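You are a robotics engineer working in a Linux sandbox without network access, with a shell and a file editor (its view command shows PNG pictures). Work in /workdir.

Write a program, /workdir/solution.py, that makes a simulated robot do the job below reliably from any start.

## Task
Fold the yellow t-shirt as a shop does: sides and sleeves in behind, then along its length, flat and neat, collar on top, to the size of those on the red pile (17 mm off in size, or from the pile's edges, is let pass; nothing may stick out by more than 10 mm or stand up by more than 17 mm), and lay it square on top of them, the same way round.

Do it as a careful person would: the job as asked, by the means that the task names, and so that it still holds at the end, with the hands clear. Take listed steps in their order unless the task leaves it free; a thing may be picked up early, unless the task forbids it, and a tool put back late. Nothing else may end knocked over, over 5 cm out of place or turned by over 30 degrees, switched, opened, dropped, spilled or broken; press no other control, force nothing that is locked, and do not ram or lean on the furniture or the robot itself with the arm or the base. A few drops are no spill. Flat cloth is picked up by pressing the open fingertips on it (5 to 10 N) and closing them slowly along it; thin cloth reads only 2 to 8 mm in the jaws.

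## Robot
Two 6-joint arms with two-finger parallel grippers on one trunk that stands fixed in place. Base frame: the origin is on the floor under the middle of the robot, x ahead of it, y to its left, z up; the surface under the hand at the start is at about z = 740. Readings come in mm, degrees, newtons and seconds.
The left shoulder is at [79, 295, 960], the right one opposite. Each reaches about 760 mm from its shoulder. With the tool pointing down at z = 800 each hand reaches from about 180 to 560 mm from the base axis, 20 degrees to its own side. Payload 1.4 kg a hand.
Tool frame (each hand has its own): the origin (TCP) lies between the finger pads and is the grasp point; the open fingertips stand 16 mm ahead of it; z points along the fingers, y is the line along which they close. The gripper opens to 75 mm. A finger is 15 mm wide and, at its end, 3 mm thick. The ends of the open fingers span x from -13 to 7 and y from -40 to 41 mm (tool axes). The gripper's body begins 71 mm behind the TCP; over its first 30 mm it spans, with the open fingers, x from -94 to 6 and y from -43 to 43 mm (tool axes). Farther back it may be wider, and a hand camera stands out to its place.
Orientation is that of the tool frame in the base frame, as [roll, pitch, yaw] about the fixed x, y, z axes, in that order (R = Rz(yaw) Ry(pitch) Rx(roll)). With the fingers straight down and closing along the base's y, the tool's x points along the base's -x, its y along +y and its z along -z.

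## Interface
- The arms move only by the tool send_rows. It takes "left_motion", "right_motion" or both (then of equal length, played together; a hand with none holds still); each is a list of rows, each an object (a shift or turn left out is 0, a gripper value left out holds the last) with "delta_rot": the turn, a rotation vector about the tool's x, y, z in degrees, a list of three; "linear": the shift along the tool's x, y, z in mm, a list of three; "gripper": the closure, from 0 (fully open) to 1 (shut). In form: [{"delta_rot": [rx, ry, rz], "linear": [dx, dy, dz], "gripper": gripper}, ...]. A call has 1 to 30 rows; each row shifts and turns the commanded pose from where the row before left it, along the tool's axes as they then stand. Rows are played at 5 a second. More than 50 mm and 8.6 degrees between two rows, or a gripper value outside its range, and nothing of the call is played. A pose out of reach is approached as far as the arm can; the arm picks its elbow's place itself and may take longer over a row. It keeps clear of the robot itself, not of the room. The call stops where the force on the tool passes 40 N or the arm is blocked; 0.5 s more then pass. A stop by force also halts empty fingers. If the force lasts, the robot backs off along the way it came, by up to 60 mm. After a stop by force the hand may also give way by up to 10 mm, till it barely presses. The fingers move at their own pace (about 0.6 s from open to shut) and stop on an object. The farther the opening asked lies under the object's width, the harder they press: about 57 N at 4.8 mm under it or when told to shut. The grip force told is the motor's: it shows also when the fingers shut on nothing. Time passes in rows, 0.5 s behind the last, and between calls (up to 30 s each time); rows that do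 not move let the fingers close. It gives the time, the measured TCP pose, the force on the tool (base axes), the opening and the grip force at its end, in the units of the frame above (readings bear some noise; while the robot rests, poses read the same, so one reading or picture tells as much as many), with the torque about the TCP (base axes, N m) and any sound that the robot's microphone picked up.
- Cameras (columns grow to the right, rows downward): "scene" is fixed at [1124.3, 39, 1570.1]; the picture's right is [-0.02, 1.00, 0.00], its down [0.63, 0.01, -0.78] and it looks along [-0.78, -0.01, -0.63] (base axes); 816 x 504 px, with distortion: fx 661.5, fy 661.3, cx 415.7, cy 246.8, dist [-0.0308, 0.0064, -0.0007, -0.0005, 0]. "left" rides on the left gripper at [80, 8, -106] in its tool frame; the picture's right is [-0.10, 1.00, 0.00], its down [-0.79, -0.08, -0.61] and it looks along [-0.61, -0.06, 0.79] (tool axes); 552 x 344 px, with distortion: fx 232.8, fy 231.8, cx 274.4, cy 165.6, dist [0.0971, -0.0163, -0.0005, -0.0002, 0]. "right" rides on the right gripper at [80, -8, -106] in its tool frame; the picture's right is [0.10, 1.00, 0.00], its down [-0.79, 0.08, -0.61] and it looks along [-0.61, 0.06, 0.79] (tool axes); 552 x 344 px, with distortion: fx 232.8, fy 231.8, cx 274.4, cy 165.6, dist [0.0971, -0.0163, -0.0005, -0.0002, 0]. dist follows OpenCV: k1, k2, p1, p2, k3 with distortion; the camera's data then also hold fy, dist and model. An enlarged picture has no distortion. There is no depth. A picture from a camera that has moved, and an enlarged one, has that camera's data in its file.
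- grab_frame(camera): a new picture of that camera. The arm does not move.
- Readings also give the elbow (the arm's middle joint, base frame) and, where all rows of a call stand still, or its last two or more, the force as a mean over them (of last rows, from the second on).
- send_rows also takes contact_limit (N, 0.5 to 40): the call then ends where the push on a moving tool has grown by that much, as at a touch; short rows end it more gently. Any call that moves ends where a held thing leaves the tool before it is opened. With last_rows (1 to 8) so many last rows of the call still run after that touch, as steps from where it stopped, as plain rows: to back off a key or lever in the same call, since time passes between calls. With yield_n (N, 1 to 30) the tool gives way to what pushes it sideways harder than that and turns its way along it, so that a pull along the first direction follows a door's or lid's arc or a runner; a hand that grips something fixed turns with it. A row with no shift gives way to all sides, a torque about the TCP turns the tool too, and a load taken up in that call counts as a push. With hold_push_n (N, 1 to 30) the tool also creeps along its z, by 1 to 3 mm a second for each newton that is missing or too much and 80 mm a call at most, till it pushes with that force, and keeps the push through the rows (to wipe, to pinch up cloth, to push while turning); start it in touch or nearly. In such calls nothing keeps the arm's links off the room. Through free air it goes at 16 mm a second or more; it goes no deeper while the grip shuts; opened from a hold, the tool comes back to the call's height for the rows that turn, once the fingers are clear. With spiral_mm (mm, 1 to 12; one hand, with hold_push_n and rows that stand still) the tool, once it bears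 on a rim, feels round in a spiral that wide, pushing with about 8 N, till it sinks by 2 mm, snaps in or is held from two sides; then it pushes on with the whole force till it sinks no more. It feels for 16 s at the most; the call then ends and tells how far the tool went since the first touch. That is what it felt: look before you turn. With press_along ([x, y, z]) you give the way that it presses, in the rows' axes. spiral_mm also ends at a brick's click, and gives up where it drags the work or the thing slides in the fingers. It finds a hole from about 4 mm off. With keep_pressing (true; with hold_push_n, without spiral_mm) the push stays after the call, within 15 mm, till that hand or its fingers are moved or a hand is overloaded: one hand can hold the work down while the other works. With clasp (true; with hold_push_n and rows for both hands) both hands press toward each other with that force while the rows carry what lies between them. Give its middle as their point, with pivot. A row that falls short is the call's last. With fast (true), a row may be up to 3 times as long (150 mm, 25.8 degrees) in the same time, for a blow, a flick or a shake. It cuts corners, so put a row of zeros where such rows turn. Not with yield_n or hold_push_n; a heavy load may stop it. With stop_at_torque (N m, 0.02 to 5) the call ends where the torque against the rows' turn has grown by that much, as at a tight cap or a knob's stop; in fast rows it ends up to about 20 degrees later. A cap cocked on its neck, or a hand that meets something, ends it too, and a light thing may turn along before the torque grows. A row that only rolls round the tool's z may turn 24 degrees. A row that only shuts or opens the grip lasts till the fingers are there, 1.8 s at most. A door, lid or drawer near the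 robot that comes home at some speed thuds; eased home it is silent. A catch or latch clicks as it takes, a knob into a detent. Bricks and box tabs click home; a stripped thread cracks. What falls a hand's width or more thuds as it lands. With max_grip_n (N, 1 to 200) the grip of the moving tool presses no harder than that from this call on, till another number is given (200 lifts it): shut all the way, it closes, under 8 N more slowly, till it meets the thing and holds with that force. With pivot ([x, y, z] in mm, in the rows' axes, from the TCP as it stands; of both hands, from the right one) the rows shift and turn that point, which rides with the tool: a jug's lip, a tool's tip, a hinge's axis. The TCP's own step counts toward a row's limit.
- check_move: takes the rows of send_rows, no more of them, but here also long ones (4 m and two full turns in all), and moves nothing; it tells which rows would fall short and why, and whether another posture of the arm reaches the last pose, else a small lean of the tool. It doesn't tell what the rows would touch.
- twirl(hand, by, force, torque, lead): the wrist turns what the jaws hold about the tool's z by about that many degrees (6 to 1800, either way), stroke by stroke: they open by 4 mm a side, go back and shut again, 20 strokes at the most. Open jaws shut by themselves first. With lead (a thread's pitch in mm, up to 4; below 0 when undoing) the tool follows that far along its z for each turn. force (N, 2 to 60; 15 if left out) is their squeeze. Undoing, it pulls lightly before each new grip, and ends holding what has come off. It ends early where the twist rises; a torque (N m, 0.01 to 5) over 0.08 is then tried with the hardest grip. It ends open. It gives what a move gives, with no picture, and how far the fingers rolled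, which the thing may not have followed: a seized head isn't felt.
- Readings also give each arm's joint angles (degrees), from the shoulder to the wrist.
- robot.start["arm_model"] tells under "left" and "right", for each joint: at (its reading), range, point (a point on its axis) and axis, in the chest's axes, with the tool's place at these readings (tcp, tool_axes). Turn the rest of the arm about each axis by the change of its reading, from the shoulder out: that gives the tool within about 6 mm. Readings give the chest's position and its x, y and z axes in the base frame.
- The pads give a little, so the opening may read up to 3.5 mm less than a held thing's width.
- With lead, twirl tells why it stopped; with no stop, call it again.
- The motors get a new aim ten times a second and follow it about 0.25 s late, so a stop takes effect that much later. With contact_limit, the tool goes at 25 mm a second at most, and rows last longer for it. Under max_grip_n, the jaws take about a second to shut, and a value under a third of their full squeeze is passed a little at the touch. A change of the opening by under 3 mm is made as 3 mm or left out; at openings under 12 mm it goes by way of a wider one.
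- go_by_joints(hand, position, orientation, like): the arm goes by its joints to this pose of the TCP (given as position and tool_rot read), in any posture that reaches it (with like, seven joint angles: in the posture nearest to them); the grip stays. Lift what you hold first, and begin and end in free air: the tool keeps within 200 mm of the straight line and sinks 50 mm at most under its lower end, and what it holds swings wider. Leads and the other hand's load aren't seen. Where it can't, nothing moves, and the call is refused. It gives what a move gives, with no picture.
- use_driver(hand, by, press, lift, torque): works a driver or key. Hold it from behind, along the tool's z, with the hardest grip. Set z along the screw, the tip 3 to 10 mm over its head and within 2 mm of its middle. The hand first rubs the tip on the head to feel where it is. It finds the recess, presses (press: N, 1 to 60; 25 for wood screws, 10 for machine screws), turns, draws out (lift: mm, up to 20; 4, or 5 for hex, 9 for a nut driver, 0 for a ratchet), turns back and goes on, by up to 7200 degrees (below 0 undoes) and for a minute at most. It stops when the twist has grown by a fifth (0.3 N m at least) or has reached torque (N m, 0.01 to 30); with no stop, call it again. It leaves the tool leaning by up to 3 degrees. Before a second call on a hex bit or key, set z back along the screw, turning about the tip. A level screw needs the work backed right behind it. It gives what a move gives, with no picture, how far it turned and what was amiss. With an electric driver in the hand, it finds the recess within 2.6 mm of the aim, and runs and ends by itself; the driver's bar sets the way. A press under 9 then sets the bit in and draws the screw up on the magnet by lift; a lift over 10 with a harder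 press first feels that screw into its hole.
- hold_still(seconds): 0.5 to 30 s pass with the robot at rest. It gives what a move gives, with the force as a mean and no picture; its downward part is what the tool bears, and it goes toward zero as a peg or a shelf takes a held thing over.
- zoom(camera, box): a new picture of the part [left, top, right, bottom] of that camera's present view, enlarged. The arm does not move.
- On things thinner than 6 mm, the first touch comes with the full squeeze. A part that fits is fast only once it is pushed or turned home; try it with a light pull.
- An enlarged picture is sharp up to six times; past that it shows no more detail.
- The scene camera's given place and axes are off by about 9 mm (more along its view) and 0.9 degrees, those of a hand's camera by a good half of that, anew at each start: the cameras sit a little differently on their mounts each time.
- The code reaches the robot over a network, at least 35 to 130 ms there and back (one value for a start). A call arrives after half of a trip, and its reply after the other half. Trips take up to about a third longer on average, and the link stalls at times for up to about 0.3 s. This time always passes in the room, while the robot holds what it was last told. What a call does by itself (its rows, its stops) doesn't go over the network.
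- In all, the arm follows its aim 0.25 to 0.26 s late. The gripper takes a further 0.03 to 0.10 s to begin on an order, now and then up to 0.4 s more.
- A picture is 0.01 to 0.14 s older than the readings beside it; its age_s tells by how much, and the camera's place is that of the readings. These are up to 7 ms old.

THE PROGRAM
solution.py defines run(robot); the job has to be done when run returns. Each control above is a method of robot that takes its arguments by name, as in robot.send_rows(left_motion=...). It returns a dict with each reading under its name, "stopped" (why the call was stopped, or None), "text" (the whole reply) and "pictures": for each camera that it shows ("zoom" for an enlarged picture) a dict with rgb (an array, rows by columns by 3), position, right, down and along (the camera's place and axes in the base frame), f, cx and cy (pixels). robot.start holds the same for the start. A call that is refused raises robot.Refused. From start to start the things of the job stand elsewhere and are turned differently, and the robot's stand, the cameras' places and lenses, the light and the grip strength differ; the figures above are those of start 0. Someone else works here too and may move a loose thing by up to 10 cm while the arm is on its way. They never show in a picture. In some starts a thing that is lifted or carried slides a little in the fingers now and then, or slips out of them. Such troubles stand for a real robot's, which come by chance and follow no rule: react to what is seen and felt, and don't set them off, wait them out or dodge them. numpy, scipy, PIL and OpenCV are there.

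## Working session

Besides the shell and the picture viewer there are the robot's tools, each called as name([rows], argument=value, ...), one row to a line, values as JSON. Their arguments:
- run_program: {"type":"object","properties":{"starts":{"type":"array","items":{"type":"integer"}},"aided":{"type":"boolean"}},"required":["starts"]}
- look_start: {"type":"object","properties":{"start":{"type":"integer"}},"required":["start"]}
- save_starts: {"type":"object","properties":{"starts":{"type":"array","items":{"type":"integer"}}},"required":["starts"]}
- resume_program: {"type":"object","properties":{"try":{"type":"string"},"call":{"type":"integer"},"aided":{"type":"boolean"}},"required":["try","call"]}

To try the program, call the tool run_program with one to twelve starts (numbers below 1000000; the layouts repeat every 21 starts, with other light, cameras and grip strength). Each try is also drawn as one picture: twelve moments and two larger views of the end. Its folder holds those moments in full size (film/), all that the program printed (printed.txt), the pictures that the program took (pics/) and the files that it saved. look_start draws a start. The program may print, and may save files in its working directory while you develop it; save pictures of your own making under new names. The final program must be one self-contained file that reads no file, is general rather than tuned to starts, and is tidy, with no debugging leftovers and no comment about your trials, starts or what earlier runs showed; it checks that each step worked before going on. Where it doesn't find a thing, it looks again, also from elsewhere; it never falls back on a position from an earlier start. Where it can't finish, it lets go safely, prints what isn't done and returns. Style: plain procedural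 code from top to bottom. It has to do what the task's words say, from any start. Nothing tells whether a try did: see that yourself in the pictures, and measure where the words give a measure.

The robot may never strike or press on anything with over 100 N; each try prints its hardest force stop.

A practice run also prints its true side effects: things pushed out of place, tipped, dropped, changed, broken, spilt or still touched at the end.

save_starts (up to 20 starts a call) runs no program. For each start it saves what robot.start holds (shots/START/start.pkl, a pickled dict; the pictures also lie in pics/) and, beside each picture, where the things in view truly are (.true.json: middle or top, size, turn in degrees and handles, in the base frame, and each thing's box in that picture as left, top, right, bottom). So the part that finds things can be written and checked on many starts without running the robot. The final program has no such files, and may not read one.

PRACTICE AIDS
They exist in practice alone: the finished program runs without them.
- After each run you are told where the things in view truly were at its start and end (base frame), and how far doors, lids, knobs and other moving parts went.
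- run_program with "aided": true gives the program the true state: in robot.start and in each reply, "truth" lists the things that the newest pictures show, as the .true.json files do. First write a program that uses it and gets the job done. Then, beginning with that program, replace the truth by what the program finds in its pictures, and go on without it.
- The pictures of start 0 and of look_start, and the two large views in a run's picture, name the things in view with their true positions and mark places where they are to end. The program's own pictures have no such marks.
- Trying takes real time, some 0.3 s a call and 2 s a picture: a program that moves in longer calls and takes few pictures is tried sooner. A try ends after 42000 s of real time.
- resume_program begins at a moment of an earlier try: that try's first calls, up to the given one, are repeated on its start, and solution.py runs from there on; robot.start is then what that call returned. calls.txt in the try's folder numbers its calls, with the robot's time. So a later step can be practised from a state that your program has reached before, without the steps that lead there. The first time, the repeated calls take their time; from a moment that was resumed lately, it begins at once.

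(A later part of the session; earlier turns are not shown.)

```bash
cd /workdir/dev; cat parts/p3_hands.py
```

```text
# ---------------------------------------------------------------- where the hands can work

UNFIT = 100.0                                            # the strain of a posture that can't be taken
EASY = 9.0                                               # the most strain for a move that has to be exact


def off_box(points, low, high):
    """Distance from points to a box, below 0 inside."""
    outside = np.maximum(low - points, points - high)
    return length(np.maximum(outside, 0)) + np.minimum(outside.max(-1), 0)


def off_pile(bot, points):
    return off_box(from_table(bot.pile.pose, points), -bot.pile.size / 2, bot.pile.size / 2)


def off_platform(points):
    return off_box(points, PLATFORM[0, :2], PLATFORM[1, :2])


def lying_room(bot, points):
    """How far points lie inside the part of the table that is free and can be seen."""
    return np.minimum(np.minimum(table_room(bot, points) + 10, off_pile(bot, points) - 10), off_platform(points) + 20)


def pinching_room(bot, hand, points, jaws=None):
    """How far points lie inside the part of the table where a hand can pinch, with its jaws near a bearing if one is given."""
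    way = points - bot.arms[hand].root[:2]
    reach = 662 if jaws is None else 545 + 1.3 * np.minimum(np.abs(wrap(bearing(way) - jaws, 180)) + 25, 90)
    return np.min([reach - length(way), off_platform(points) - 40, table_room(bot, points) - 20, off_pile(bot, points) - 35], 0)


def laying_room(bot, hand, points):
    """How far points lie inside the part of the table where a hand can put cloth down."""
    radius = length(points - bot.arms[hand].root[:2])
    return np.min([720 - radius, off_platform(points) - 40, off_pile(bot, points) - 35], 0)


def lifting_room(bot, hand, tips):
    return np.minimum(765 - length(tips - bot.arms[hand].root), length(tips[..., :2] - bot.arms[hand].root[:2]) - 190)


def pair_room(bot, places):
    """Roughly the room between the arms with their hands at these places, by hand; below 0 where they meet or cross."""
    rooms = []
    for hand in HANDS:
        root = bot.arms[hand].root[:2]
        way, other = places[hand] - root, places[OTHER[hand]] - root
        along = np.clip((other * way).sum(-1) / length(way) ** 2, 0, 1)[..., None]
        behind = SIDE[hand] * wrap(bearing(other) - bearing(way)) > 0
        rooms.append(np.where(behind, -1, 1) * length(other - along * way))
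    return np.where(np.maximum(*rooms) > 0, np.abs(rooms).min(0), -50) - 115


def ease(*rooms):
    """One figure for several margins, each given for a few points: the less, the easier."""
    return sum((np.exp(-np.maximum(room, 0) / 25) + np.maximum(-room, 0) / 4).sum(tuple(range(1, room.ndim))) for room in rooms)


def pinching_cost(bot, hands, poses, grips, jaws):
    """How hard it is for two hands to pinch at once; the grips and the bearing of the jaws are given in the frame of each pose."""
    places = dict(zip(hands, np.moveaxis(placed(poses, grips), 1, 0)))
    return ease(pair_room(bot, places),
                *(pinching_room(bot, hand, places[hand], None if jaws is None else poses[:, 2] + jaws) for hand in hands))


def all_poses(bot):
    """Places on the table near the arms, each with every bearing."""
    poses = np.mgrid[0:860:20, -840:841:20, 0:360:7.5].reshape(3, -1).T
    return poses[(table_room(bot, poses[:, :2]) > 0) & (np.max([laying_room(bot, hand, poses[:, :2]) for hand in HANDS], 0) > -20)]


def best_few(poses, cost, count):
    """Indices of the cheapest poses that differ clearly from each other."""
    chosen = []
    for i in np.argsort(cost)[:600]:
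        if all(length(poses[i, :2] - poses[j, :2]) + 3 * abs(wrap(poses[i, 2] - poses[j, 2])) > 45 for j in chosen):
            chosen.append(i)
    return chosen[:count]


# ---------------------------------------------------------------- postures for a move

PINCH_LEANS = np.array([-35.0, -25, -15, 0, 10, 20, 28, 35, 40, 44])
# Ways to hold a hand that carries cloth: its lean away from the shoulder, its lean sideways and its roll.
STANCES = np.array(list(itertools.product(range(-30, 121, 15), range(-60, 61, 20), range(-120, 121, 15))), float)


def crowding(gap):
    return 3 * np.exp(-np.maximum(gap, 0) / 15) + (gap < 7) * (UNFIT - gap / 3)


def strain(bot, hand, q, others=None):
    """How ill postures suit an arm, by the room left to its joints and around its links."""
    arm = bot.arms[hand]
    balls = arm_balls(arm, q)
    gap = room_around(balls, np.where(off_pile(bot, balls[..., :2]) < BALL_RADII, bot.pile.top, bot.table_z))
    if others is not None:
        gap = np.minimum(gap, room_between(balls, others) - 16)
    room = joint_room(arm, q)
    return 3 * np.exp(-np.maximum(room, 0) / 7) + (room < 2) * (UNFIT - room) + crowding(gap)


def touching_postures(bot, hand, places, jaws, leans):
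    """Postures with both fingertips on a level at these places, the jaws along these bearings."""
    tips = places + 7 * np.abs(np.sin(np.radians(leans)))[..., None] * [0, 0, 1]
    q = joints_for(bot.arms[hand], tips, pointing_down(jaws + 90, leans))
    return q, 0.5 * (leans / 40) ** 2 + 0.3 * (q[..., 5] / 90) ** 2


def stance_tools(arm, tips, stances):
    lean, sideways, roll = np.moveaxis(stances, -1, 0)
    return turn(2, bearing(tips - arm.root)) @ (turn(1, 180 - lean) @ turn(0, sideways) @ turn(2, roll))


def turn_about_vertical(tools, first):
    m = tools @ first.T
    return np.degrees(np.arctan2(m[..., 1, 0] - m[..., 0, 1], m[..., 0, 0] + m[..., 1, 1]))


def plan_hand(bot, hand, tips, jaws, turns, slack, others):
    """Postures that pinch at the first of these places of the tip and go through the rest, and how far they miss what is wanted.

    The jaws should close along the bearing `jaws`, and then turn by `turns`. The two figures in `slack` tell
    by how many degrees each may be missed. Near the table the fingers should point down.
    """
    arm = bot.arms[hand]
    heights = tips[:, 2] - tips[[0, -1], 2].max()
    slacks = slack[1] * (1 + np.maximum(heights, 0) / 150)
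    miss, leans = (x.ravel() for x in np.meshgrid(np.arange(0, 360, 10.0), PINCH_LEANS))
    q, cost = touching_postures(bot, hand, tips[0], jaws + miss, leans)
    rolls = q[:, 5:] + SIDE[hand] * (turns - wrap(bearing(tips - arm.root) - bearing(tips[0] - arm.root)))
    misses = (wrap(miss, 180) / slack[0]) ** 2
    best = np.argmin(cost + misses + strain(bot, hand, q, None if others is None else others[0])
                     + (np.maximum(np.abs(rolls) - 100, 0) / slacks).max(1) ** 2)
    start, first = q[best], tip_pose(arm, q[best])[1]

    tips, others = tips[1:], None if others is None else others[1:]
    tools = stance_tools(arm, tips[:, None], STANCES)
    q = joints_for(arm, tips[:, None], tools)
    costs = (strain(bot, hand, q, None if others is None else others[:, None])
             + tools[..., 2, 2] * (0.4 + 2.5 * np.exp(-np.maximum(heights[1:, None], 0) / 60))
             + (wrap(turn_about_vertical(tools, first) - turns[1:, None]) / slacks[1:, None]) ** 2)
    kept = np.argsort(costs, 1)[:, :200]
    total, last, links = np.zeros(1), start[None], []
    for postures, cost, keep in zip(q, costs, kept):
        steps = total + (((postures[keep, None] - last) / 30) ** 2).sum(-1)
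        links.append(steps.argmin(1))
        total, last = steps.min(1) + cost[keep], postures[keep]
    chosen = [total.argmin()]
    for link in links[:0:-1]:
        chosen.insert(0, link[chosen[0]])
    stances = STANCES[kept[np.arange(len(tips)), chosen]]
    rough, smooth = (joints_for(arm, tips, stance_tools(arm, tips, s))
                     for s in (stances, ndimage.gaussian_filter1d(stances, 0.8, axis=0, mode="nearest")))
    path = np.vstack([start, np.where(strain(bot, hand, smooth, others)[:, None] < UNFIT - 3, smooth, rough)])
    twisted = wrap(turn_about_vertical(tip_pose(arm, path[-1])[1], first) - turns[-1])
    return path, misses[best] + 0.5 * (twisted / slack[1]) ** 2


def plan_move(bot, tracks, jaws, turns, slack, comb=(0, 0, 0)):
    """A move for one or two hands: each pinches at the start of its track, carries along it, opens and combs on.

    `tracks` and `jaws` are given by hand; see plan_hand for the rest.
    """
    tracks = {hand: np.vstack([track, track[-1] + np.outer([0.5, 1], comb)]) for hand, track in tracks.items()}
    count = len(next(iter(tracks.values())))
    turns = np.r_[turns, [turns[-1]] * 2]
    balls = {hand: None if hand in tracks else arm_balls(bot.arms[hand], np.tile(PARKED, (count, 1))) for hand in HANDS}
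    paths, misses = {}, {}
    for hand in list(tracks) * len(tracks):
        paths[hand], misses[hand] = plan_hand(bot, hand, tracks[hand], jaws[hand], turns, slack, balls[OTHER[hand]])
        balls[hand] = arm_balls(bot.arms[hand], paths[hand])
    total = sum(misses[hand] + strain(bot, hand, paths[hand], balls[OTHER[hand]]).max() for hand in paths)
    return SimpleNamespace(paths=paths, strain=total, opening=36.0, speeds=220.0, follows=np.zeros((2, 2)))


def easiest(moves):
    return min(moves, key=lambda move: move.strain)


def shifted(bot, hand, q, shift):
    tip, tool = tip_pose(bot.arms[hand], q)
    return joints_for(bot.arms[hand], tip + shift, tool)


def backed_off(bot, postures, heights):
    """For each hand's posture the postures that raise it by these heights, drawn back along its fingers as far as the arms need."""
    options, costs, balls = {}, {}, {}
    share = np.linspace(0, 1, 5)[:, None, None]
    for hand in HANDS:
        options[hand], costs[hand] = PARKED[None, None], np.zeros(1)
        if hand in postures:
            fingers = tip_pose(bot.arms[hand], postures[hand])[1][:, 2]
            ways = (1 - share) * [0, 0, 1] + share * fingers / min(fingers[2], -0.6)
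            options[hand] = shifted(bot, hand, postures[hand], np.array(heights, float)[:, None] * ways)
            costs[hand] = strain(bot, hand, options[hand]).mean(1) + share.ravel()
        balls[hand] = arm_balls(bot.arms[hand], options[hand])
    total = costs["left"][:, None] + costs["right"] + crowding(room_between(balls["left"][:, None], balls["right"]) - 16).mean(-1)
    best = dict(zip(HANDS, np.unravel_index(total.argmin(), total.shape)))
    return {hand: list(options[hand][best[hand]]) for hand in postures}


# ---------------------------------------------------------------- pinching and carrying

PINCH_FORCE = 7.0


def holding(bot, hand):
    return 0.8 < bot.reply[hand + "_gripper_width"] < 25


def come_down(bot, paths, heights, opening):
    """Bring the hands above the starts of their paths; a hand with none goes out of the way.

    Gives the postures at these heights through which they go on down, or None if they didn't get there.
    """
    ways = backed_off(bot, {hand: path[0] for hand, path in paths.items()}, (120, *heights))
    for _ in range(2):
        arrived = travel(bot, {hand: ways[hand][0] if hand in ways else PARKED for hand in HANDS}, opening)
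        regain_aim(bot)
        if arrived:
            return {hand: way[1:] for hand, way in ways.items()}


def pinch(bot, move):
    """Press the open fingertips on the cloth and close them slowly. Tells whether all hands hold cloth."""
    ways = come_down(bot, move.paths, (30, 4), move.opening)
    if not ways:
        return False
    for hand, path in move.paths.items():
        ways[hand] += [pushing(bot.arms[hand], path[0], [0, 0, -force]) for force in PINCH_FORCE + 0.15 * np.arange(-3, 4)]
    return (play(bot, ways, [None] * 4 + [*between(move.opening, 13, 3), 0], np.r_[260, [130] * 8])
            and all(holding(bot, hand) for hand in ways))


def let_go(bot, combs):
    """Open the fingers, comb on through the postures given for each hand, and lift the hands off the cloth."""
    regain_aim(bot)
    paths = {hand: [shifted(bot, hand, joints_aimed(bot, hand), [0, 0, z]) for z in (0.5, 0)] + list(comb) for hand, comb in combs.items()}
    lifts = backed_off(bot, {hand: path[-1] for hand, path in paths.items()}, (25, 75, 140))
    slow = max(len(path) for path in paths.values()) + 1
    play(bot, {hand: paths[hand] + lifts[hand] for hand in paths}, [32], np.r_[[140] * slow, 300, 450])


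def carry_out(bot, move):
    """Pinch, carry and let go. Tells whether the cloth stayed in the fingers all the way.

    Where a hand has pinched a little off its mark, its track ends off by the matrix `move.follows` times as much.
    """
    dev_move(bot, move)  #DEV
    if not pinch(bot, move):
        dev_note(bot, "missed", move)  #DEV
        let_go(bot, {hand: [] for hand in move.paths})
        return False
    dev_note(bot, "got", move)  #DEV
    paths = {}
    for hand, path in move.paths.items():
        off = (tip_now(bot, hand) - tip_pose(bot.arms[hand], path[0])[0])[:2]
        paths[hand] = shifted(bot, hand, path[1:], at_height(between(off, move.follows @ off, len(path) - 1), 0))
    done = (play(bot, {hand: path[:-2] for hand, path in paths.items()}, speed=move.speeds)
            and all(holding(bot, hand) for hand in paths))
    dev_note(bot, "laid" if done else "lost", move)  #DEV
    if not done and any(holding(bot, hand) for hand in paths):
        regain_aim(bot)
        reached = sum(length(tip_pose(bot.arms[hand], path[:-3])[0] - tip_now(bot, hand)) for hand, path in paths.items()).argmin()
        play(bot, {hand: path[reached + 1:-2] for hand, path in paths.items()})
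    let_go(bot, {hand: path[-2:] if done else [] for hand, path in paths.items()})
    return done


# ---------------------------------------------------------------- sliding the shirt to where the arms can work

SLIDE_FORCE = 3.0


def sliding_postures(bot, hand, track, angles):
    """A few ways, each with its strain, to keep the open fingertips on cloth that moves along a track and turns by these angles."""
    leans = np.arange(-35, 51, 2.5)
    jaws = np.arange(0, 360, 15.0)[:, None, None] + angles[:, None]
    q, cost = touching_postures(bot, hand, at_height(track[:, None], bot.table_z + 4), jaws, leans)
    cost = cost + strain(bot, hand, q)
    pick = np.round(ndimage.gaussian_filter1d(cost.argmin(2).astype(float), 0.8, axis=1, mode="nearest")).astype(int)
    q, cost = np.take_along_axis(q, pick[..., None, None], 2)[:, :, 0], np.take_along_axis(cost, pick[..., None], 2)[..., 0]
    cost = cost.max(1) + UNFIT * (np.abs(np.diff(q, axis=1)).max((1, 2)) > 60)
    return [(cost[i], q[i]) for i in np.argsort(cost)[:6]]


def places_to_press(bot, shirt, poses):
    """Choices of hands and of points in the shirt's frame by which it can be drawn through these poses, each with a cost."""
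    cloth = from_table(poses[0], shirt.points[::150])
    if np.ptp(cloth, axis=0).max() < 300:
        middle = to_table(poses[-1], cloth.mean(0))
        return [((hand,), from_table(poses[-1], [middle + offset * unit(bot.arms[hand].root[:2] - middle)]), offset / 20)
                for offset in (0, 40) for hand in HANDS]
    points = np.mgrid[-450:450:25, -250:251:25].reshape(2, -1).T.astype(float)
    points = points[map_value(shirt.distance, to_table(poses[0], points)) < -48]
    left, right = (x.ravel() for x in np.indices((len(points),) * 2))
    tracks = np.moveaxis(placed(poses, points), 1, 0)
    ways = unit(from_table(poses[0], to_table(poses[1], cloth)) - cloth)
    pushed = np.maximum(((cloth - points[:, None]) * ways).sum(-1), 0) + 0.4 * length(cloth - points[:, None])
    cost = (np.minimum(pushed[left], pushed[right]) ** 2).mean(1) / 70 ** 2 + (220 / (length(points[left] - points[right]) + 1)) ** 4
    cost += 3 * (ease(pinching_room(bot, "left", tracks) - 25)[left] + ease(pinching_room(bot, "right", tracks) - 25)[right]
                 + ease(pair_room(bot, {"left": tracks[left], "right": tracks[right]}) - 15)) / len(poses)
    return [(HANDS, points[[left[i], right[i]]], (cost[i] - cost.min()) / 2) for i in np.argsort(cost)[:40:10]]


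def plan_slide(bot, shirt, pose, goal, swing):
    """The move that presses on the shirt and slides it to a goal, while its middle goes straight and it turns by `swing`."""
    middle = from_table(pose, shirt.points.mean(0))
    first, last = moved(pose, *middle), np.r_[to_table(goal, middle), pose[2] + swing]
    poses = moved(np.linspace(first, last, int(max(length(last[:2] - first[:2]) / 35, abs(swing) / 9, 2)) + 2), *-middle)
    rooms = lying_room(bot, placed(poses, from_table(pose, shirt.outline[::8]))).min(1)
    best = SimpleNamespace(strain=np.inf)
    if rooms.min() < min(rooms[0], rooms[-1], 0) - 8:
        return best
    for hands, points, extra in places_to_press(bot, shirt, poses):
        tracks = np.moveaxis(placed(poses, points), 1, 0)
        for choice in itertools.product(*(sliding_postures(bot, hand, track, poses[:, 2]) for hand, track in zip(hands, tracks))):
            paths = {hand: q for hand, (_, q) in zip(hands, choice)}
            gap = room_between(*(arm_balls(bot.arms[hand], paths.get(hand, PARKED)) for hand in HANDS)).min()
            total = extra + sum(cost for cost, _ in choice) + crowding(gap - 16)
            if total < best.strain:
                best = SimpleNamespace(strain=total, paths=paths, goal=poses[-1])
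        if best.strain < 2.5:
            break
    return best


def slide(bot, move):
    dev_move(bot, move)  #DEV
    ways = come_down(bot, move.paths, (40, 12), FULL_OPENING)
    if not ways:
        return
    for hand, q in move.paths.items():
        ahead = unit(np.gradient(tip_pose(bot.arms[hand], q)[0] * [1, 1, 0], axis=0))
        ahead[0] = 0
        ways[hand] += list(pushing(bot.arms[hand], q, SLIDE_FORCE * (0.5 * ahead[:, None] - [0, 0, 1])))
    play(bot, ways, speed=np.r_[260, 130, 130, [200] * (len(q) - 1)])
    dev_note(bot, "slid", move)  #DEV
    regain_aim(bot)
    play(bot, backed_off(bot, {hand: joints_now(bot, hand) for hand in ways}, (1, 30, 110)), speed=np.array([200, 200, 400]))


def make_way(bot, shirt, pose, cost_at, plan_at, present):
    """Slide the shirt toward a pose at which the next move is easy, and give the pose that it should then have.

    `cost_at` tells roughly how hard that move is at many poses, and `plan_at` plans it at one; `present` is its strain as things are.
    """
    middle = from_table(pose, shirt.points.mean(0))
    rim = cv2.approxPolyDP(cv2.convexHull(from_table(pose, shirt.outline).astype(np.float32)), 10, True)[:, 0]
    rim = np.vstack([rim, (rim + np.roll(rim, 1, 0)) / 2])
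    middles = all_poses(bot)
    goals = moved(middles, *-middle)
    rooms = lying_room(bot, placed(goals, rim)).min(1)
    middles, goals, rooms = (x[rooms > -15] for x in (middles, goals, rooms))
    cost = (cost_at(goals) + ease(rooms) + length(middles[:, :2] - shirt.points.mean(0)) / 250
            + np.abs(wrap(goals[:, 2] - pose[2])) / 60
            + ease(np.max([715 - length(middles[:, :2] - bot.arms[hand].root[:2]) for hand in HANDS], 0)))
    goals = goals[best_few(middles, cost, 6)]
    strains = np.array([plan_at(goal).strain for goal in goals])
    goals = goals[(strains < max(EASY - 2, strains.min() + 1)) & (strains < max(EASY - 2, present - 4))]
    for share, goal in itertools.product((1, 0.7, 0.45, 0.25), goals):
        swing = wrap(goal[2] - pose[2])
        for swing in [swing, swing - 360 * np.sign(swing)][:1 + (abs(swing) > 140)]:
            partway = np.r_[(1 - share) * to_table(pose, middle) + share * to_table(goal, middle), pose[2] + share * swing]
            move = plan_slide(bot, shirt, pose, moved(partway, *-middle), share * swing)
            if move.strain < 7:
                dev_say("make way", pose, "->", goal, "share", share)  #DEV
                slide(bot, move)
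                return move.goal
    return None
```

```bash
cd /workdir/dev; cat parts/p4_spread.py parts/p5_fold.py
```

```text
# ---------------------------------------------------------------- spreading the shirt

LONGEST_HANG = 520.0
SHOULDER = np.array([-44.0, 144])


def way_up(first, top, level, hang, count=6):
    """Places through which a hand lifts cloth till it hangs free above `top`, and the share of the way."""
    share = np.linspace(0, 1, count + 1)
    heights = first[2] + 30 + (level + hang + 15 - first[2] - 30) * (1 - (1 - share) ** 1.3)
    return np.vstack([first, at_height(first[:2] + (top - first[:2]) * share[:, None] ** 1.3, heights)]), np.r_[0, share]


def way_down(lay, level, hang, run):
    """Places through which a hand lays hanging cloth out behind it; it draws the cloth at first and ends steeply."""
    share = np.array([0.87, 0.72, 0.56, 0.4, 0.26, 0.13, 0.05, 0])
    return at_height(lay[:2] - run * share[:, None] ** 1.35 * heading(lay[2]), level + 15 + hang * share)


def plan_draw_out(bot, grip, jaws):
    """The move that lifts the shirt at one grip and lays it out in a line, so that its lowest point trails."""
    lays = all_poses(bot)
    lying = [[-x, y] for x in (120, 300, 470) for y in (-90, 90)]
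    lays = lays[lying_room(bot, placed(lays, lying)).min(1) > -60]
    tops = moved(lays, -LONGEST_HANG)[:, :2]
    common = ease(lying_room(bot, placed(lays, lying)), off_platform(tops) - 30) + length(tops - grip) / 1500
    for ends in ([[0, 0], [-410, 40]], [[0, 0], [-480, -40]]):
        common += np.min([pinching_cost(bot, hands, lays, ends, None) for hands in (HANDS, HANDS[::-1])], 0) / 2
    options = []
    for hand in HANDS:
        cost = common + ease(laying_room(bot, hand, lays[:, :2]), pinching_room(bot, hand, grip[None]),
                             lifting_room(bot, hand, at_height(tops, bot.table_z + LONGEST_HANG + 15)))
        options += [(cost[i], hand, lays[i], tops[i]) for i in best_few(lays, cost, 3)]
    for _, hand, lay, top in sorted(options, key=lambda option: option[0]):
        track = np.vstack([way_up(at_height(grip, bot.table_z), top, bot.table_z, LONGEST_HANG)[0],
                           way_down(lay, bot.table_z, LONGEST_HANG, LONGEST_HANG)])
        move = plan_move(bot, {hand: track}, {hand: jaws}, np.zeros(len(track)), (50, 1000))
        if move.strain < UNFIT - 3:
            move.kind, move.lay, move.lying = "line", lay, to_table(lay, lying + [[20, 0], [-LONGEST_HANG, 0]])
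            move.speeds = np.r_[150, [480] * 6, [400] * 5, [260] * 3]
            return move


def swing_to(hands, apart, lays, side):
    """How far the line between two hands turns, without their crossing, from the bearing `apart` to its place in each lay."""
    ahead = 90 * SIDE[hands[0]]
    return wrap(lays[..., 2] + 90 * side - ahead) - wrap(apart - ahead)


def laying_cost(bot, hands, lays, side, cloth):
    """How hard it is for two hands to lay hanging cloth out, the first hand ending on this side (1 left) of each lay."""
    ends, tops = (dict(zip(hands, np.moveaxis(placed(lays, mirrored([x, side * cloth.span / 2])), 1, 0))) for x in (0, -cloth.run))
    cost = ease(pair_room(bot, ends), pair_room(bot, tops))
    for hand in hands:
        cost += ease(710 - length(ends[hand] - bot.arms[hand].root[:2]), off_platform(ends[hand]) - 40, off_platform(tops[hand]) - 15,
                     lifting_room(bot, hand, at_height(tops[hand], cloth.level + cloth.hang + 15)) + 10)
    return cost


def plan_lay(bot, hands, grips, jaws, lay, side, cloth, over=None):
    """The move that lifts cloth at two grips and lays it out; with `over`, it rises above that place before it travels."""
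    apart = grips[0] - grips[1]
    swing = swing_to(hands, bearing(apart), lay, side)
    first, top = at_height(grips.mean(0), bot.table_z), moved(lay, -cloth.run)[:2]
    if over is None:
        up, share = way_up(first, top, cloth.level, cloth.hang)
    else:
        up, _ = way_up(first, over, cloth.level, cloth.hang, 4)
        across = between(up[-1], np.r_[top, up[-1, 2]], max(length(top - over) / 55, abs(swing) / 13, 2))
        up, share = np.vstack([up, across]), np.r_[np.zeros(len(up)), between(0, 1, len(across))]
    middles = np.vstack([up, way_down(lay, cloth.level, cloth.hang, cloth.run)])
    share = np.r_[share, np.ones(len(middles) - len(share))]
    spans = length(apart) + (cloth.span - length(apart)) * share
    halves = at_height(heading(bearing(apart) + swing * share) * spans[:, None] / 2, 0)
    move = plan_move(bot, dict(zip(hands, (middles + halves, middles - halves))), dict(zip(hands, jaws)), swing * share,
                     cloth.slack, np.r_[cloth.comb * heading(lay[2]), 0])
    move.lay, move.speeds = lay, np.r_[150, [min(cloth.hang + 60, 380)] * (len(middles) - 5), [200] * 3]
    return move


def plan_spread(bot, kind, grips, jaws, cloth, lying, wanted):
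    """The best move that lifts the shirt at two grips, stretches it and lays it out behind the hands; None if there is none.

    `lying` are points of the cloth in the frame of a lay in which the first grip ends on the left.
    `wanted(lays, side)` gives the further cost of each lay in which the first grip ends on that side.
    """
    options = []
    for side in (1, -1):
        lays = all_poses(bot)
        rooms = lying_room(bot, placed(lays, np.vstack([lying * [1, side], mirrored([-cloth.run, 120])])))
        lays, rooms = lays[rooms.min(1) > -50], rooms[rooms.min(1) > -50]
        common = ease(rooms) + wanted(lays, side)
        for hands in (HANDS, HANDS[::-1]):
            cost = (common + laying_cost(bot, hands, lays, side, cloth) + pinching_cost(bot, hands, np.zeros((1, 3)), grips, None)
                    + 0.5 * (swing_to(hands, bearing(grips[0] - grips[1]), lays, side) / 120) ** 2)
            options += [(cost[i], hands, side, lays[i]) for i in best_few(lays, cost, 4)]
    best = None
    for cost, hands, side, lay in sorted(options, key=lambda option: option[0])[:8]:
        if best and best.cost < cost + 1.5:
            break
        move = plan_lay(bot, hands, grips, jaws, lay, side, cloth)
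        move.kind, move.cost, move.lying = kind, cost + move.strain / 3, to_table(lay, lying * [1, side])
        if move.strain < UNFIT - 3 and (best is None or move.cost < best.cost):
            best = move
    return best


def regrip_cost(bot, poses, grips, jaws=None):
    return np.min([pinching_cost(bot, hands, poses, grips, jaws) for hands in (HANDS, HANDS[::-1])], 0)


def plan_by_ends(bot, shirt, ends):
    """Spread a shirt that lies in a line by its two ends; if the first is a cuff, the shoulders come to trail."""
    grips, jaws = zip(*(grip_at_tip(shirt, end) for end in ends))
    cloth = SimpleNamespace(span=length(grips[0] - grips[1]) + 30, hang=320, run=335, level=bot.table_z, slack=(50, 70), comb=0)
    lying = np.vstack([mirrored(point) for point in ((10, 250), (-160, 200), (-310, 140))])

    def wanted(lays, side):
        return sum(regrip_cost(bot, lays, [[-175, way * 165], [-280, -way * 90]]) for way in (1, -1)) / 2

    return plan_spread(bot, "ends", np.array(grips), jaws, cloth, lying, wanted)


def plan_by_shoulders(bot, shirt, pose, face_up):
    """Lay the shirt out flat by its shoulders, if possible face down and where it is easily folded."""
    shoulder = dev_shoulder(SHOULDER)  #DEV
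    grips = grips_near(shirt, pose, mirrored(shoulder + [10, 5]), 14)
    x = shoulder[0] - 14
    cloth = SimpleNamespace(span=length(grips[0] - grips[1]) + 10, hang=SHIRT_LENGTH + x, run=SHIRT_LENGTH + x + 45,
                            level=bot.table_z, slack=(35, 30), comb=25)

    def wanted(lays, side):
        if face_up == (side < 0):
            return folding_cost(bot, moved(lays, -x))
        return 8 + 8 * bot.laid_face_up + regrip_cost(bot, lays, mirrored([0, shoulder[1]]), 0)

    return plan_spread(bot, "shoulders", to_table(pose, grips), [pose[2]] * 2, cloth, SHIRT_CORNERS[[2, 5, 8, 10, 13, 16]] - [x, 0], wanted)


def plan_by_hem(bot, shirt, pose):
    """Lay the shirt out by the corners of its hem, so that the shoulders come to trail."""
    grips = grips_near(shirt, pose, mirrored(HEM_CORNER), 13)
    cloth = SimpleNamespace(span=length(grips[0] - grips[1]) + 10, hang=415, run=450, level=bot.table_z, slack=(45, 45), comb=25)
    lying = np.vstack([mirrored(point) for point in ((15, 155), (-290, 220), (-415, 60))])
    return plan_spread(bot, "hem", to_table(pose, grips), [pose[2]] * 2, cloth, lying,
                       lambda lays, side: regrip_cost(bot, lays, mirrored([-360, SHOULDER[1]]), 0))


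def lies_flat(shirt, pose, part):
    gaps, fits = rim_gaps(shirt, pose)
    dev_say("flat?", pose, "fit %.2f" % fits[part & BODY_RIM].mean(), "gap %.0f" % gaps[part & (BODY_RIM | YOKE_RIM)].max(), "cuffs", map_value(shirt.distance, to_table(pose, mirrored(CUFF))))  #DEV
    return fits[part & BODY_RIM].mean() > 0.55 and gaps[part & (BODY_RIM | YOKE_RIM)].max() < 25


def plan_sleeve(bot, shirt, pose, side):
    """The move that draws a drooping sleeve out to its place."""
    x, y = from_table(pose, shirt.outline).T
    tip = shirt.outline[np.argmax(np.where((x > -290) & (x < -60), side * y - 0.3 * x, 0))]
    grip = grips_near(shirt, pose, from_table(pose, tip[None]), 11)
    move = plan_pull(bot, pose, grip, (CUFF * [1, side])[None], 14)
    move.kind, move.lying, move.opening = "sleeve", to_table(pose, SHIRT_CORNERS), 26
    return move if move.strain < 3 * EASY else None


def plan_opening(bot, shirt, last):
    """The move that opens a shirt further, by what its outline shows of it; `last` is the move before, if that worked."""
    move = None
    if len(shirt.points) * CELL ** 2 > 65000:
        top, _ = match_rim(shirt, TOP_RIM)
        hem, hem_share = match_rim(shirt, HEM_RIM)
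        gaps, fits = rim_gaps(shirt, top)
        dev_say("top?", top, "top %.2f yoke %.2f gap %.0f cover %.2f hem %.2f" % (fits[TOP_RIM].mean(), fits[YOKE_RIM].mean(), np.abs(gaps[YOKE_RIM]).max(), covered(shirt, top, (-150, -120), (-45, 120)), hem_share), dev_neck(bot, top))  #DEV
        if fits[YOKE_RIM].mean() > 0.53 and np.abs(gaps[YOKE_RIM]).max() < 28 and covered(shirt, top, (-150, -120), (-45, 120)) > 0.75:
            move = plan_by_shoulders(bot, shirt, top, shows_front(bot, top))
        if not move and hem_share > 0.72:
            move = plan_by_hem(bot, shirt, hem)
    drawn = last is not None and last.kind == "line"
    along = from_table(last.lay, shirt.outline)[:, 0] if drawn else 0
    if not move and drawn and np.ptp(along) > 435:
        move = plan_by_ends(bot, shirt, [tip_near(shirt, shirt.outline[i], 25) for i in (along.argmax(), along.argmin())])
    if not move:
        out_of_reach = np.maximum(25 - np.max([pinching_room(bot, hand, shirt.outline) for hand in HANDS], 0), 0)
        cost = cloth_around(shirt, 40) + out_of_reach / 100 + 0.001 * along
        if not drawn:
            cuff = to_table(match_rim(shirt, CUFF_RIM)[0], HALF_SHIRT[5:7])
            cost += 0.004 * length(shirt.outline[:, None] - cuff).min(1)
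        move = plan_draw_out(bot, *grip_at_tip(shirt, shirt.outline[cost.argmin()]))
    if not move:
        raise GiveUp("the shirt is not spread out: no hand can lift it")
    return move


def spread(bot):
    """Work on the shirt till it lies flat and face down; gives it and its pose."""
    shirt, last, drawn_sleeves = find_shirt(bot, None, 8), None, set()
    bot.laid_face_up = 0
    for _ in range(20):
        pose, _ = match_rim(shirt, BODY_RIM)
        if lies_flat(shirt, pose, True) and not shows_front(bot, pose):
            short = [side for side in (1, -1) if side not in drawn_sleeves and map_value(shirt.distance, to_table(pose, [CUFF * [1, side]]))[0] > 15]
            if not short:
                return shirt, pose
            drawn_sleeves.add(short[0])
            move = plan_sleeve(bot, shirt, pose, short[0])
            if not move:
                continue
        else:
            move, drawn_sleeves = plan_opening(bot, shirt, last), set()
        last = move if carry_out(bot, move) else None
        bot.laid_face_up += move.kind == "shoulders"
        shirt = find_shirt(bot, move.lying if last else np.vstack([move.lying, shirt.outline[::20]]))
    raise GiveUp("the shirt is not spread out")
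# ---------------------------------------------------------------- folding

FOLDED = np.array([226.0, 188.0])
BEND = 12.0                                              # a fold comes to lie so far inside the line that the hands are mirrored about
SIDE_GRIPS = np.array([CUFF + [12, 0], HEM_CORNER])


def arc(start, end, level, last_height):
    """A flat arc that turns a flap over without pulling at the cloth that lies."""
    share = np.linspace(0, 1, 9)
    heights = last_height * share + (10 + 0.3 * length(end - start)) * np.sin(np.pi * share)
    return at_height(start + (end - start) * (1 - np.cos(np.pi * share[:, None])) / 2, level + heights)


def plan_pull(bot, pose, grips, ends, last_height):
    """The move that pinches at one or two grips and turns the cloth over to these ends, all in the frame of a pose."""
    starts, ends = to_table(pose, grips), to_table(pose, ends)
    way = unit((ends - starts).mean(0))
    tracks = [arc(start, end, bot.table_z, last_height) for start, end in zip(starts, ends)]
    move = easiest(plan_move(bot, dict(zip(hands, tracks)), dict.fromkeys(hands, bearing(way)), np.zeros(len(tracks[0])),
                             (30, 25), np.r_[30 * way, -7]) for hands in itertools.permutations(HANDS, len(grips)))
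    move.follows = np.eye(2) - 2 * np.outer(way, way)
    return move


def pull_cost(bot, poses, grips, ends):
    """Roughly how hard that move is, with two hands, at each of many poses."""
    way = unit(np.mean(ends - grips, 0))
    costs = []
    for hands in (HANDS, HANDS[::-1]):
        places = dict(zip(hands, np.moveaxis(placed(poses, ends + 15 * way), 1, 0)))
        costs.append(pinching_cost(bot, hands, poses, grips, bearing(way))
                     + ease(pair_room(bot, places), *(laying_room(bot, hand, places[hand]) for hand in hands)))
    return np.min(costs, 0)


def side_cost(bot, poses, side):
    grips = (SIDE_GRIPS - [-8, 13]) * [1, side]
    return pull_cost(bot, poses, grips, grips * [1, -1] + [0, side * (FOLDED[1] + 2 * BEND)])


def hem_cost(bot, poses):
    grips = mirrored([15 - SHIRT_LENGTH, FOLDED[1] / 2 - 15])
    return pull_cost(bot, poses, grips, grips * [-1, 1] - [2 * (FOLDED[0] + BEND), 0])


def folding_cost(bot, poses):
    """How hard it is to fold a shirt that lies flat at these poses; between the folds it can be slid, at a price."""
    sides = [side_cost(bot, poses, side) for side in (1, -1)]
    return np.minimum(*sides) + 0.6 * np.minimum(np.maximum(*sides), 4) + 0.4 * np.minimum(hem_cost(bot, poses), 4)


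def folded_edge(shirt, pose, side):
    """The straight edge on one side of a shirt, as the pose of its point beside the collar."""
    x, y = from_table(pose, shirt.outline).T
    on_edge = (side * y > 20) & (x > 25 - SHIRT_LENGTH) & (x < -45)
    if on_edge.sum() > 40:
        slope, offset = np.polyfit(x[on_edge], y[on_edge], 1)
        dev_say("edge", side, "at", side * offset, side * (offset - 430 * slope), "rough", np.abs(y[on_edge] - slope * x[on_edge] - offset).max())  #DEV
        if np.std(y[on_edge] - slope * x[on_edge]) < 8 and abs(slope) < 0.1 and abs(side * (offset - 100 * slope) - FOLDED[1] / 2) < 25:
            return moved(pose, 0, offset, np.degrees(np.arctan(slope)))
    raise Spoilt("a side is not folded in straight")


def find_unfolded(bot, pose, folded_side):
    """Look at a shirt that should lie flat near a pose, but for one folded side (0 for none)."""
    shirt = find_shirt(bot, to_table(pose, SHIRT_CORNERS), 5)
    part = RIM_Y * folded_side < 55
    pose, _ = match_rim(shirt, BODY_RIM & part, pose[2] + np.arange(-36, 37, 3.0))
    if not lies_flat(shirt, pose, part):
        raise Spoilt("the shirt no longer lies flat")
    return shirt, pose


def find_folded(bot, pose, size, height):
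    """Look at a shirt that should lie folded to about this size near a pose."""
    shirt = find_shirt(bot, to_table(pose, corners_of(size + 40)), height)
    pose, seen = measure_folded(shirt, pose[2])
    dev_folded(bot, shirt, pose, seen)  #DEV
    if np.abs(seen - size).max() > 45:
        raise Spoilt("the shirt is not folded to its size")
    return shirt, pose, seen


def try_move(bot, shirt, pose, cost_at, plan_at):
    """Do the move that `plan_at` plans, or else slide the shirt to where it is easier.

    Gives the move if it was done, and the pose at which the shirt is to be looked for.
    """
    move = plan_at(pose)
    dev_say("try at", pose, "strain %.1f" % move.strain, "rough %.1f" % cost_at(pose[None])[0])  #DEV
    if move.strain > EASY or cost_at(pose[None])[0] > EASY + 3:
        goal = make_way(bot, shirt, pose, cost_at, plan_at, move.strain)
        if goal is not None:
            return None, goal
        if move.strain > 4 * EASY:
            raise GiveUp("the shirt is not folded: the arms can't reach round it")
    if carry_out(bot, move):
        return move, pose
    bot.misses += 1
    return None, pose


def fold_side(bot, shirt, pose, side, folded_side):
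    """Fold one side in with its sleeve; gives the pose at which the shirt then lies."""
    bot.misses = 0
    for _ in range(8):
        line = np.array([0, side * (FOLDED[1] / 2 + BEND), 0])
        if folded_side:
            edge = moved(folded_edge(shirt, pose, folded_side), 0, side * (FOLDED[1] + BEND))
            line = np.r_[from_table(pose, edge[:2]), edge[2] - pose[2]]
        grips = grips_near(shirt, pose, SIDE_GRIPS * [1, side], 13 + 3 * bot.misses)
        ends = to_table(line, from_table(line, grips) * [1, -1])

        def cost_at(poses):
            return pull_cost(bot, poses, grips, ends) + 0.4 * np.minimum(hem_cost(bot, poses) if folded_side else side_cost(bot, poses, -side), 4)

        def plan_at(pose):
            move = plan_pull(bot, pose, grips, ends, 24)
            move.kind, move.opening = "side", 26 + 5 * bot.misses
            return move

        move, pose = try_move(bot, shirt, pose, cost_at, plan_at)
        if move:
            return pose
        shirt, pose = find_unfolded(bot, pose, folded_side)
    raise Spoilt("a side is not folded in")


def fold_length(bot, pose):
    """Fold the hem of the long strip, whose middle is near this pose, up to the shoulders; gives the pose of the pack."""
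    bot.misses = 0
    for _ in range(8):
        shirt, pose, size = find_folded(bot, pose, np.array([SHIRT_LENGTH, FOLDED[1]]), 7)
        grips = grips_near(shirt, pose, corners_of(size)[1:3], 15 + 3 * bot.misses)
        ends = grips * [-1, 1] + [size[0] - 2 * (FOLDED[0] + BEND), 0]

        def plan_at(pose):
            move = plan_pull(bot, pose, grips, ends, 30)
            move.kind, move.opening = "length", 30 + 5 * bot.misses
            return move

        move, pose = try_move(bot, shirt, pose, lambda poses: pull_cost(bot, poses, grips, ends), plan_at)
        if move:
            return moved(pose, (size[0] - FOLDED[0]) / 2)
    raise Spoilt("the shirt is not folded along its length")


def fold(bot, shirt, pose):
    """Fold a shirt that lies flat and face down; gives the pose of the pack, which is still face down."""
    first = min((1, -1), key=lambda side: side_cost(bot, pose[None], side)[0])
    pose = fold_side(bot, shirt, pose, first, 0)
    shirt, pose = find_unfolded(bot, pose, first)
    pose = fold_side(bot, shirt, pose, -first, first)
    return fold_length(bot, moved(pose, -SHIRT_LENGTH / 2))
```

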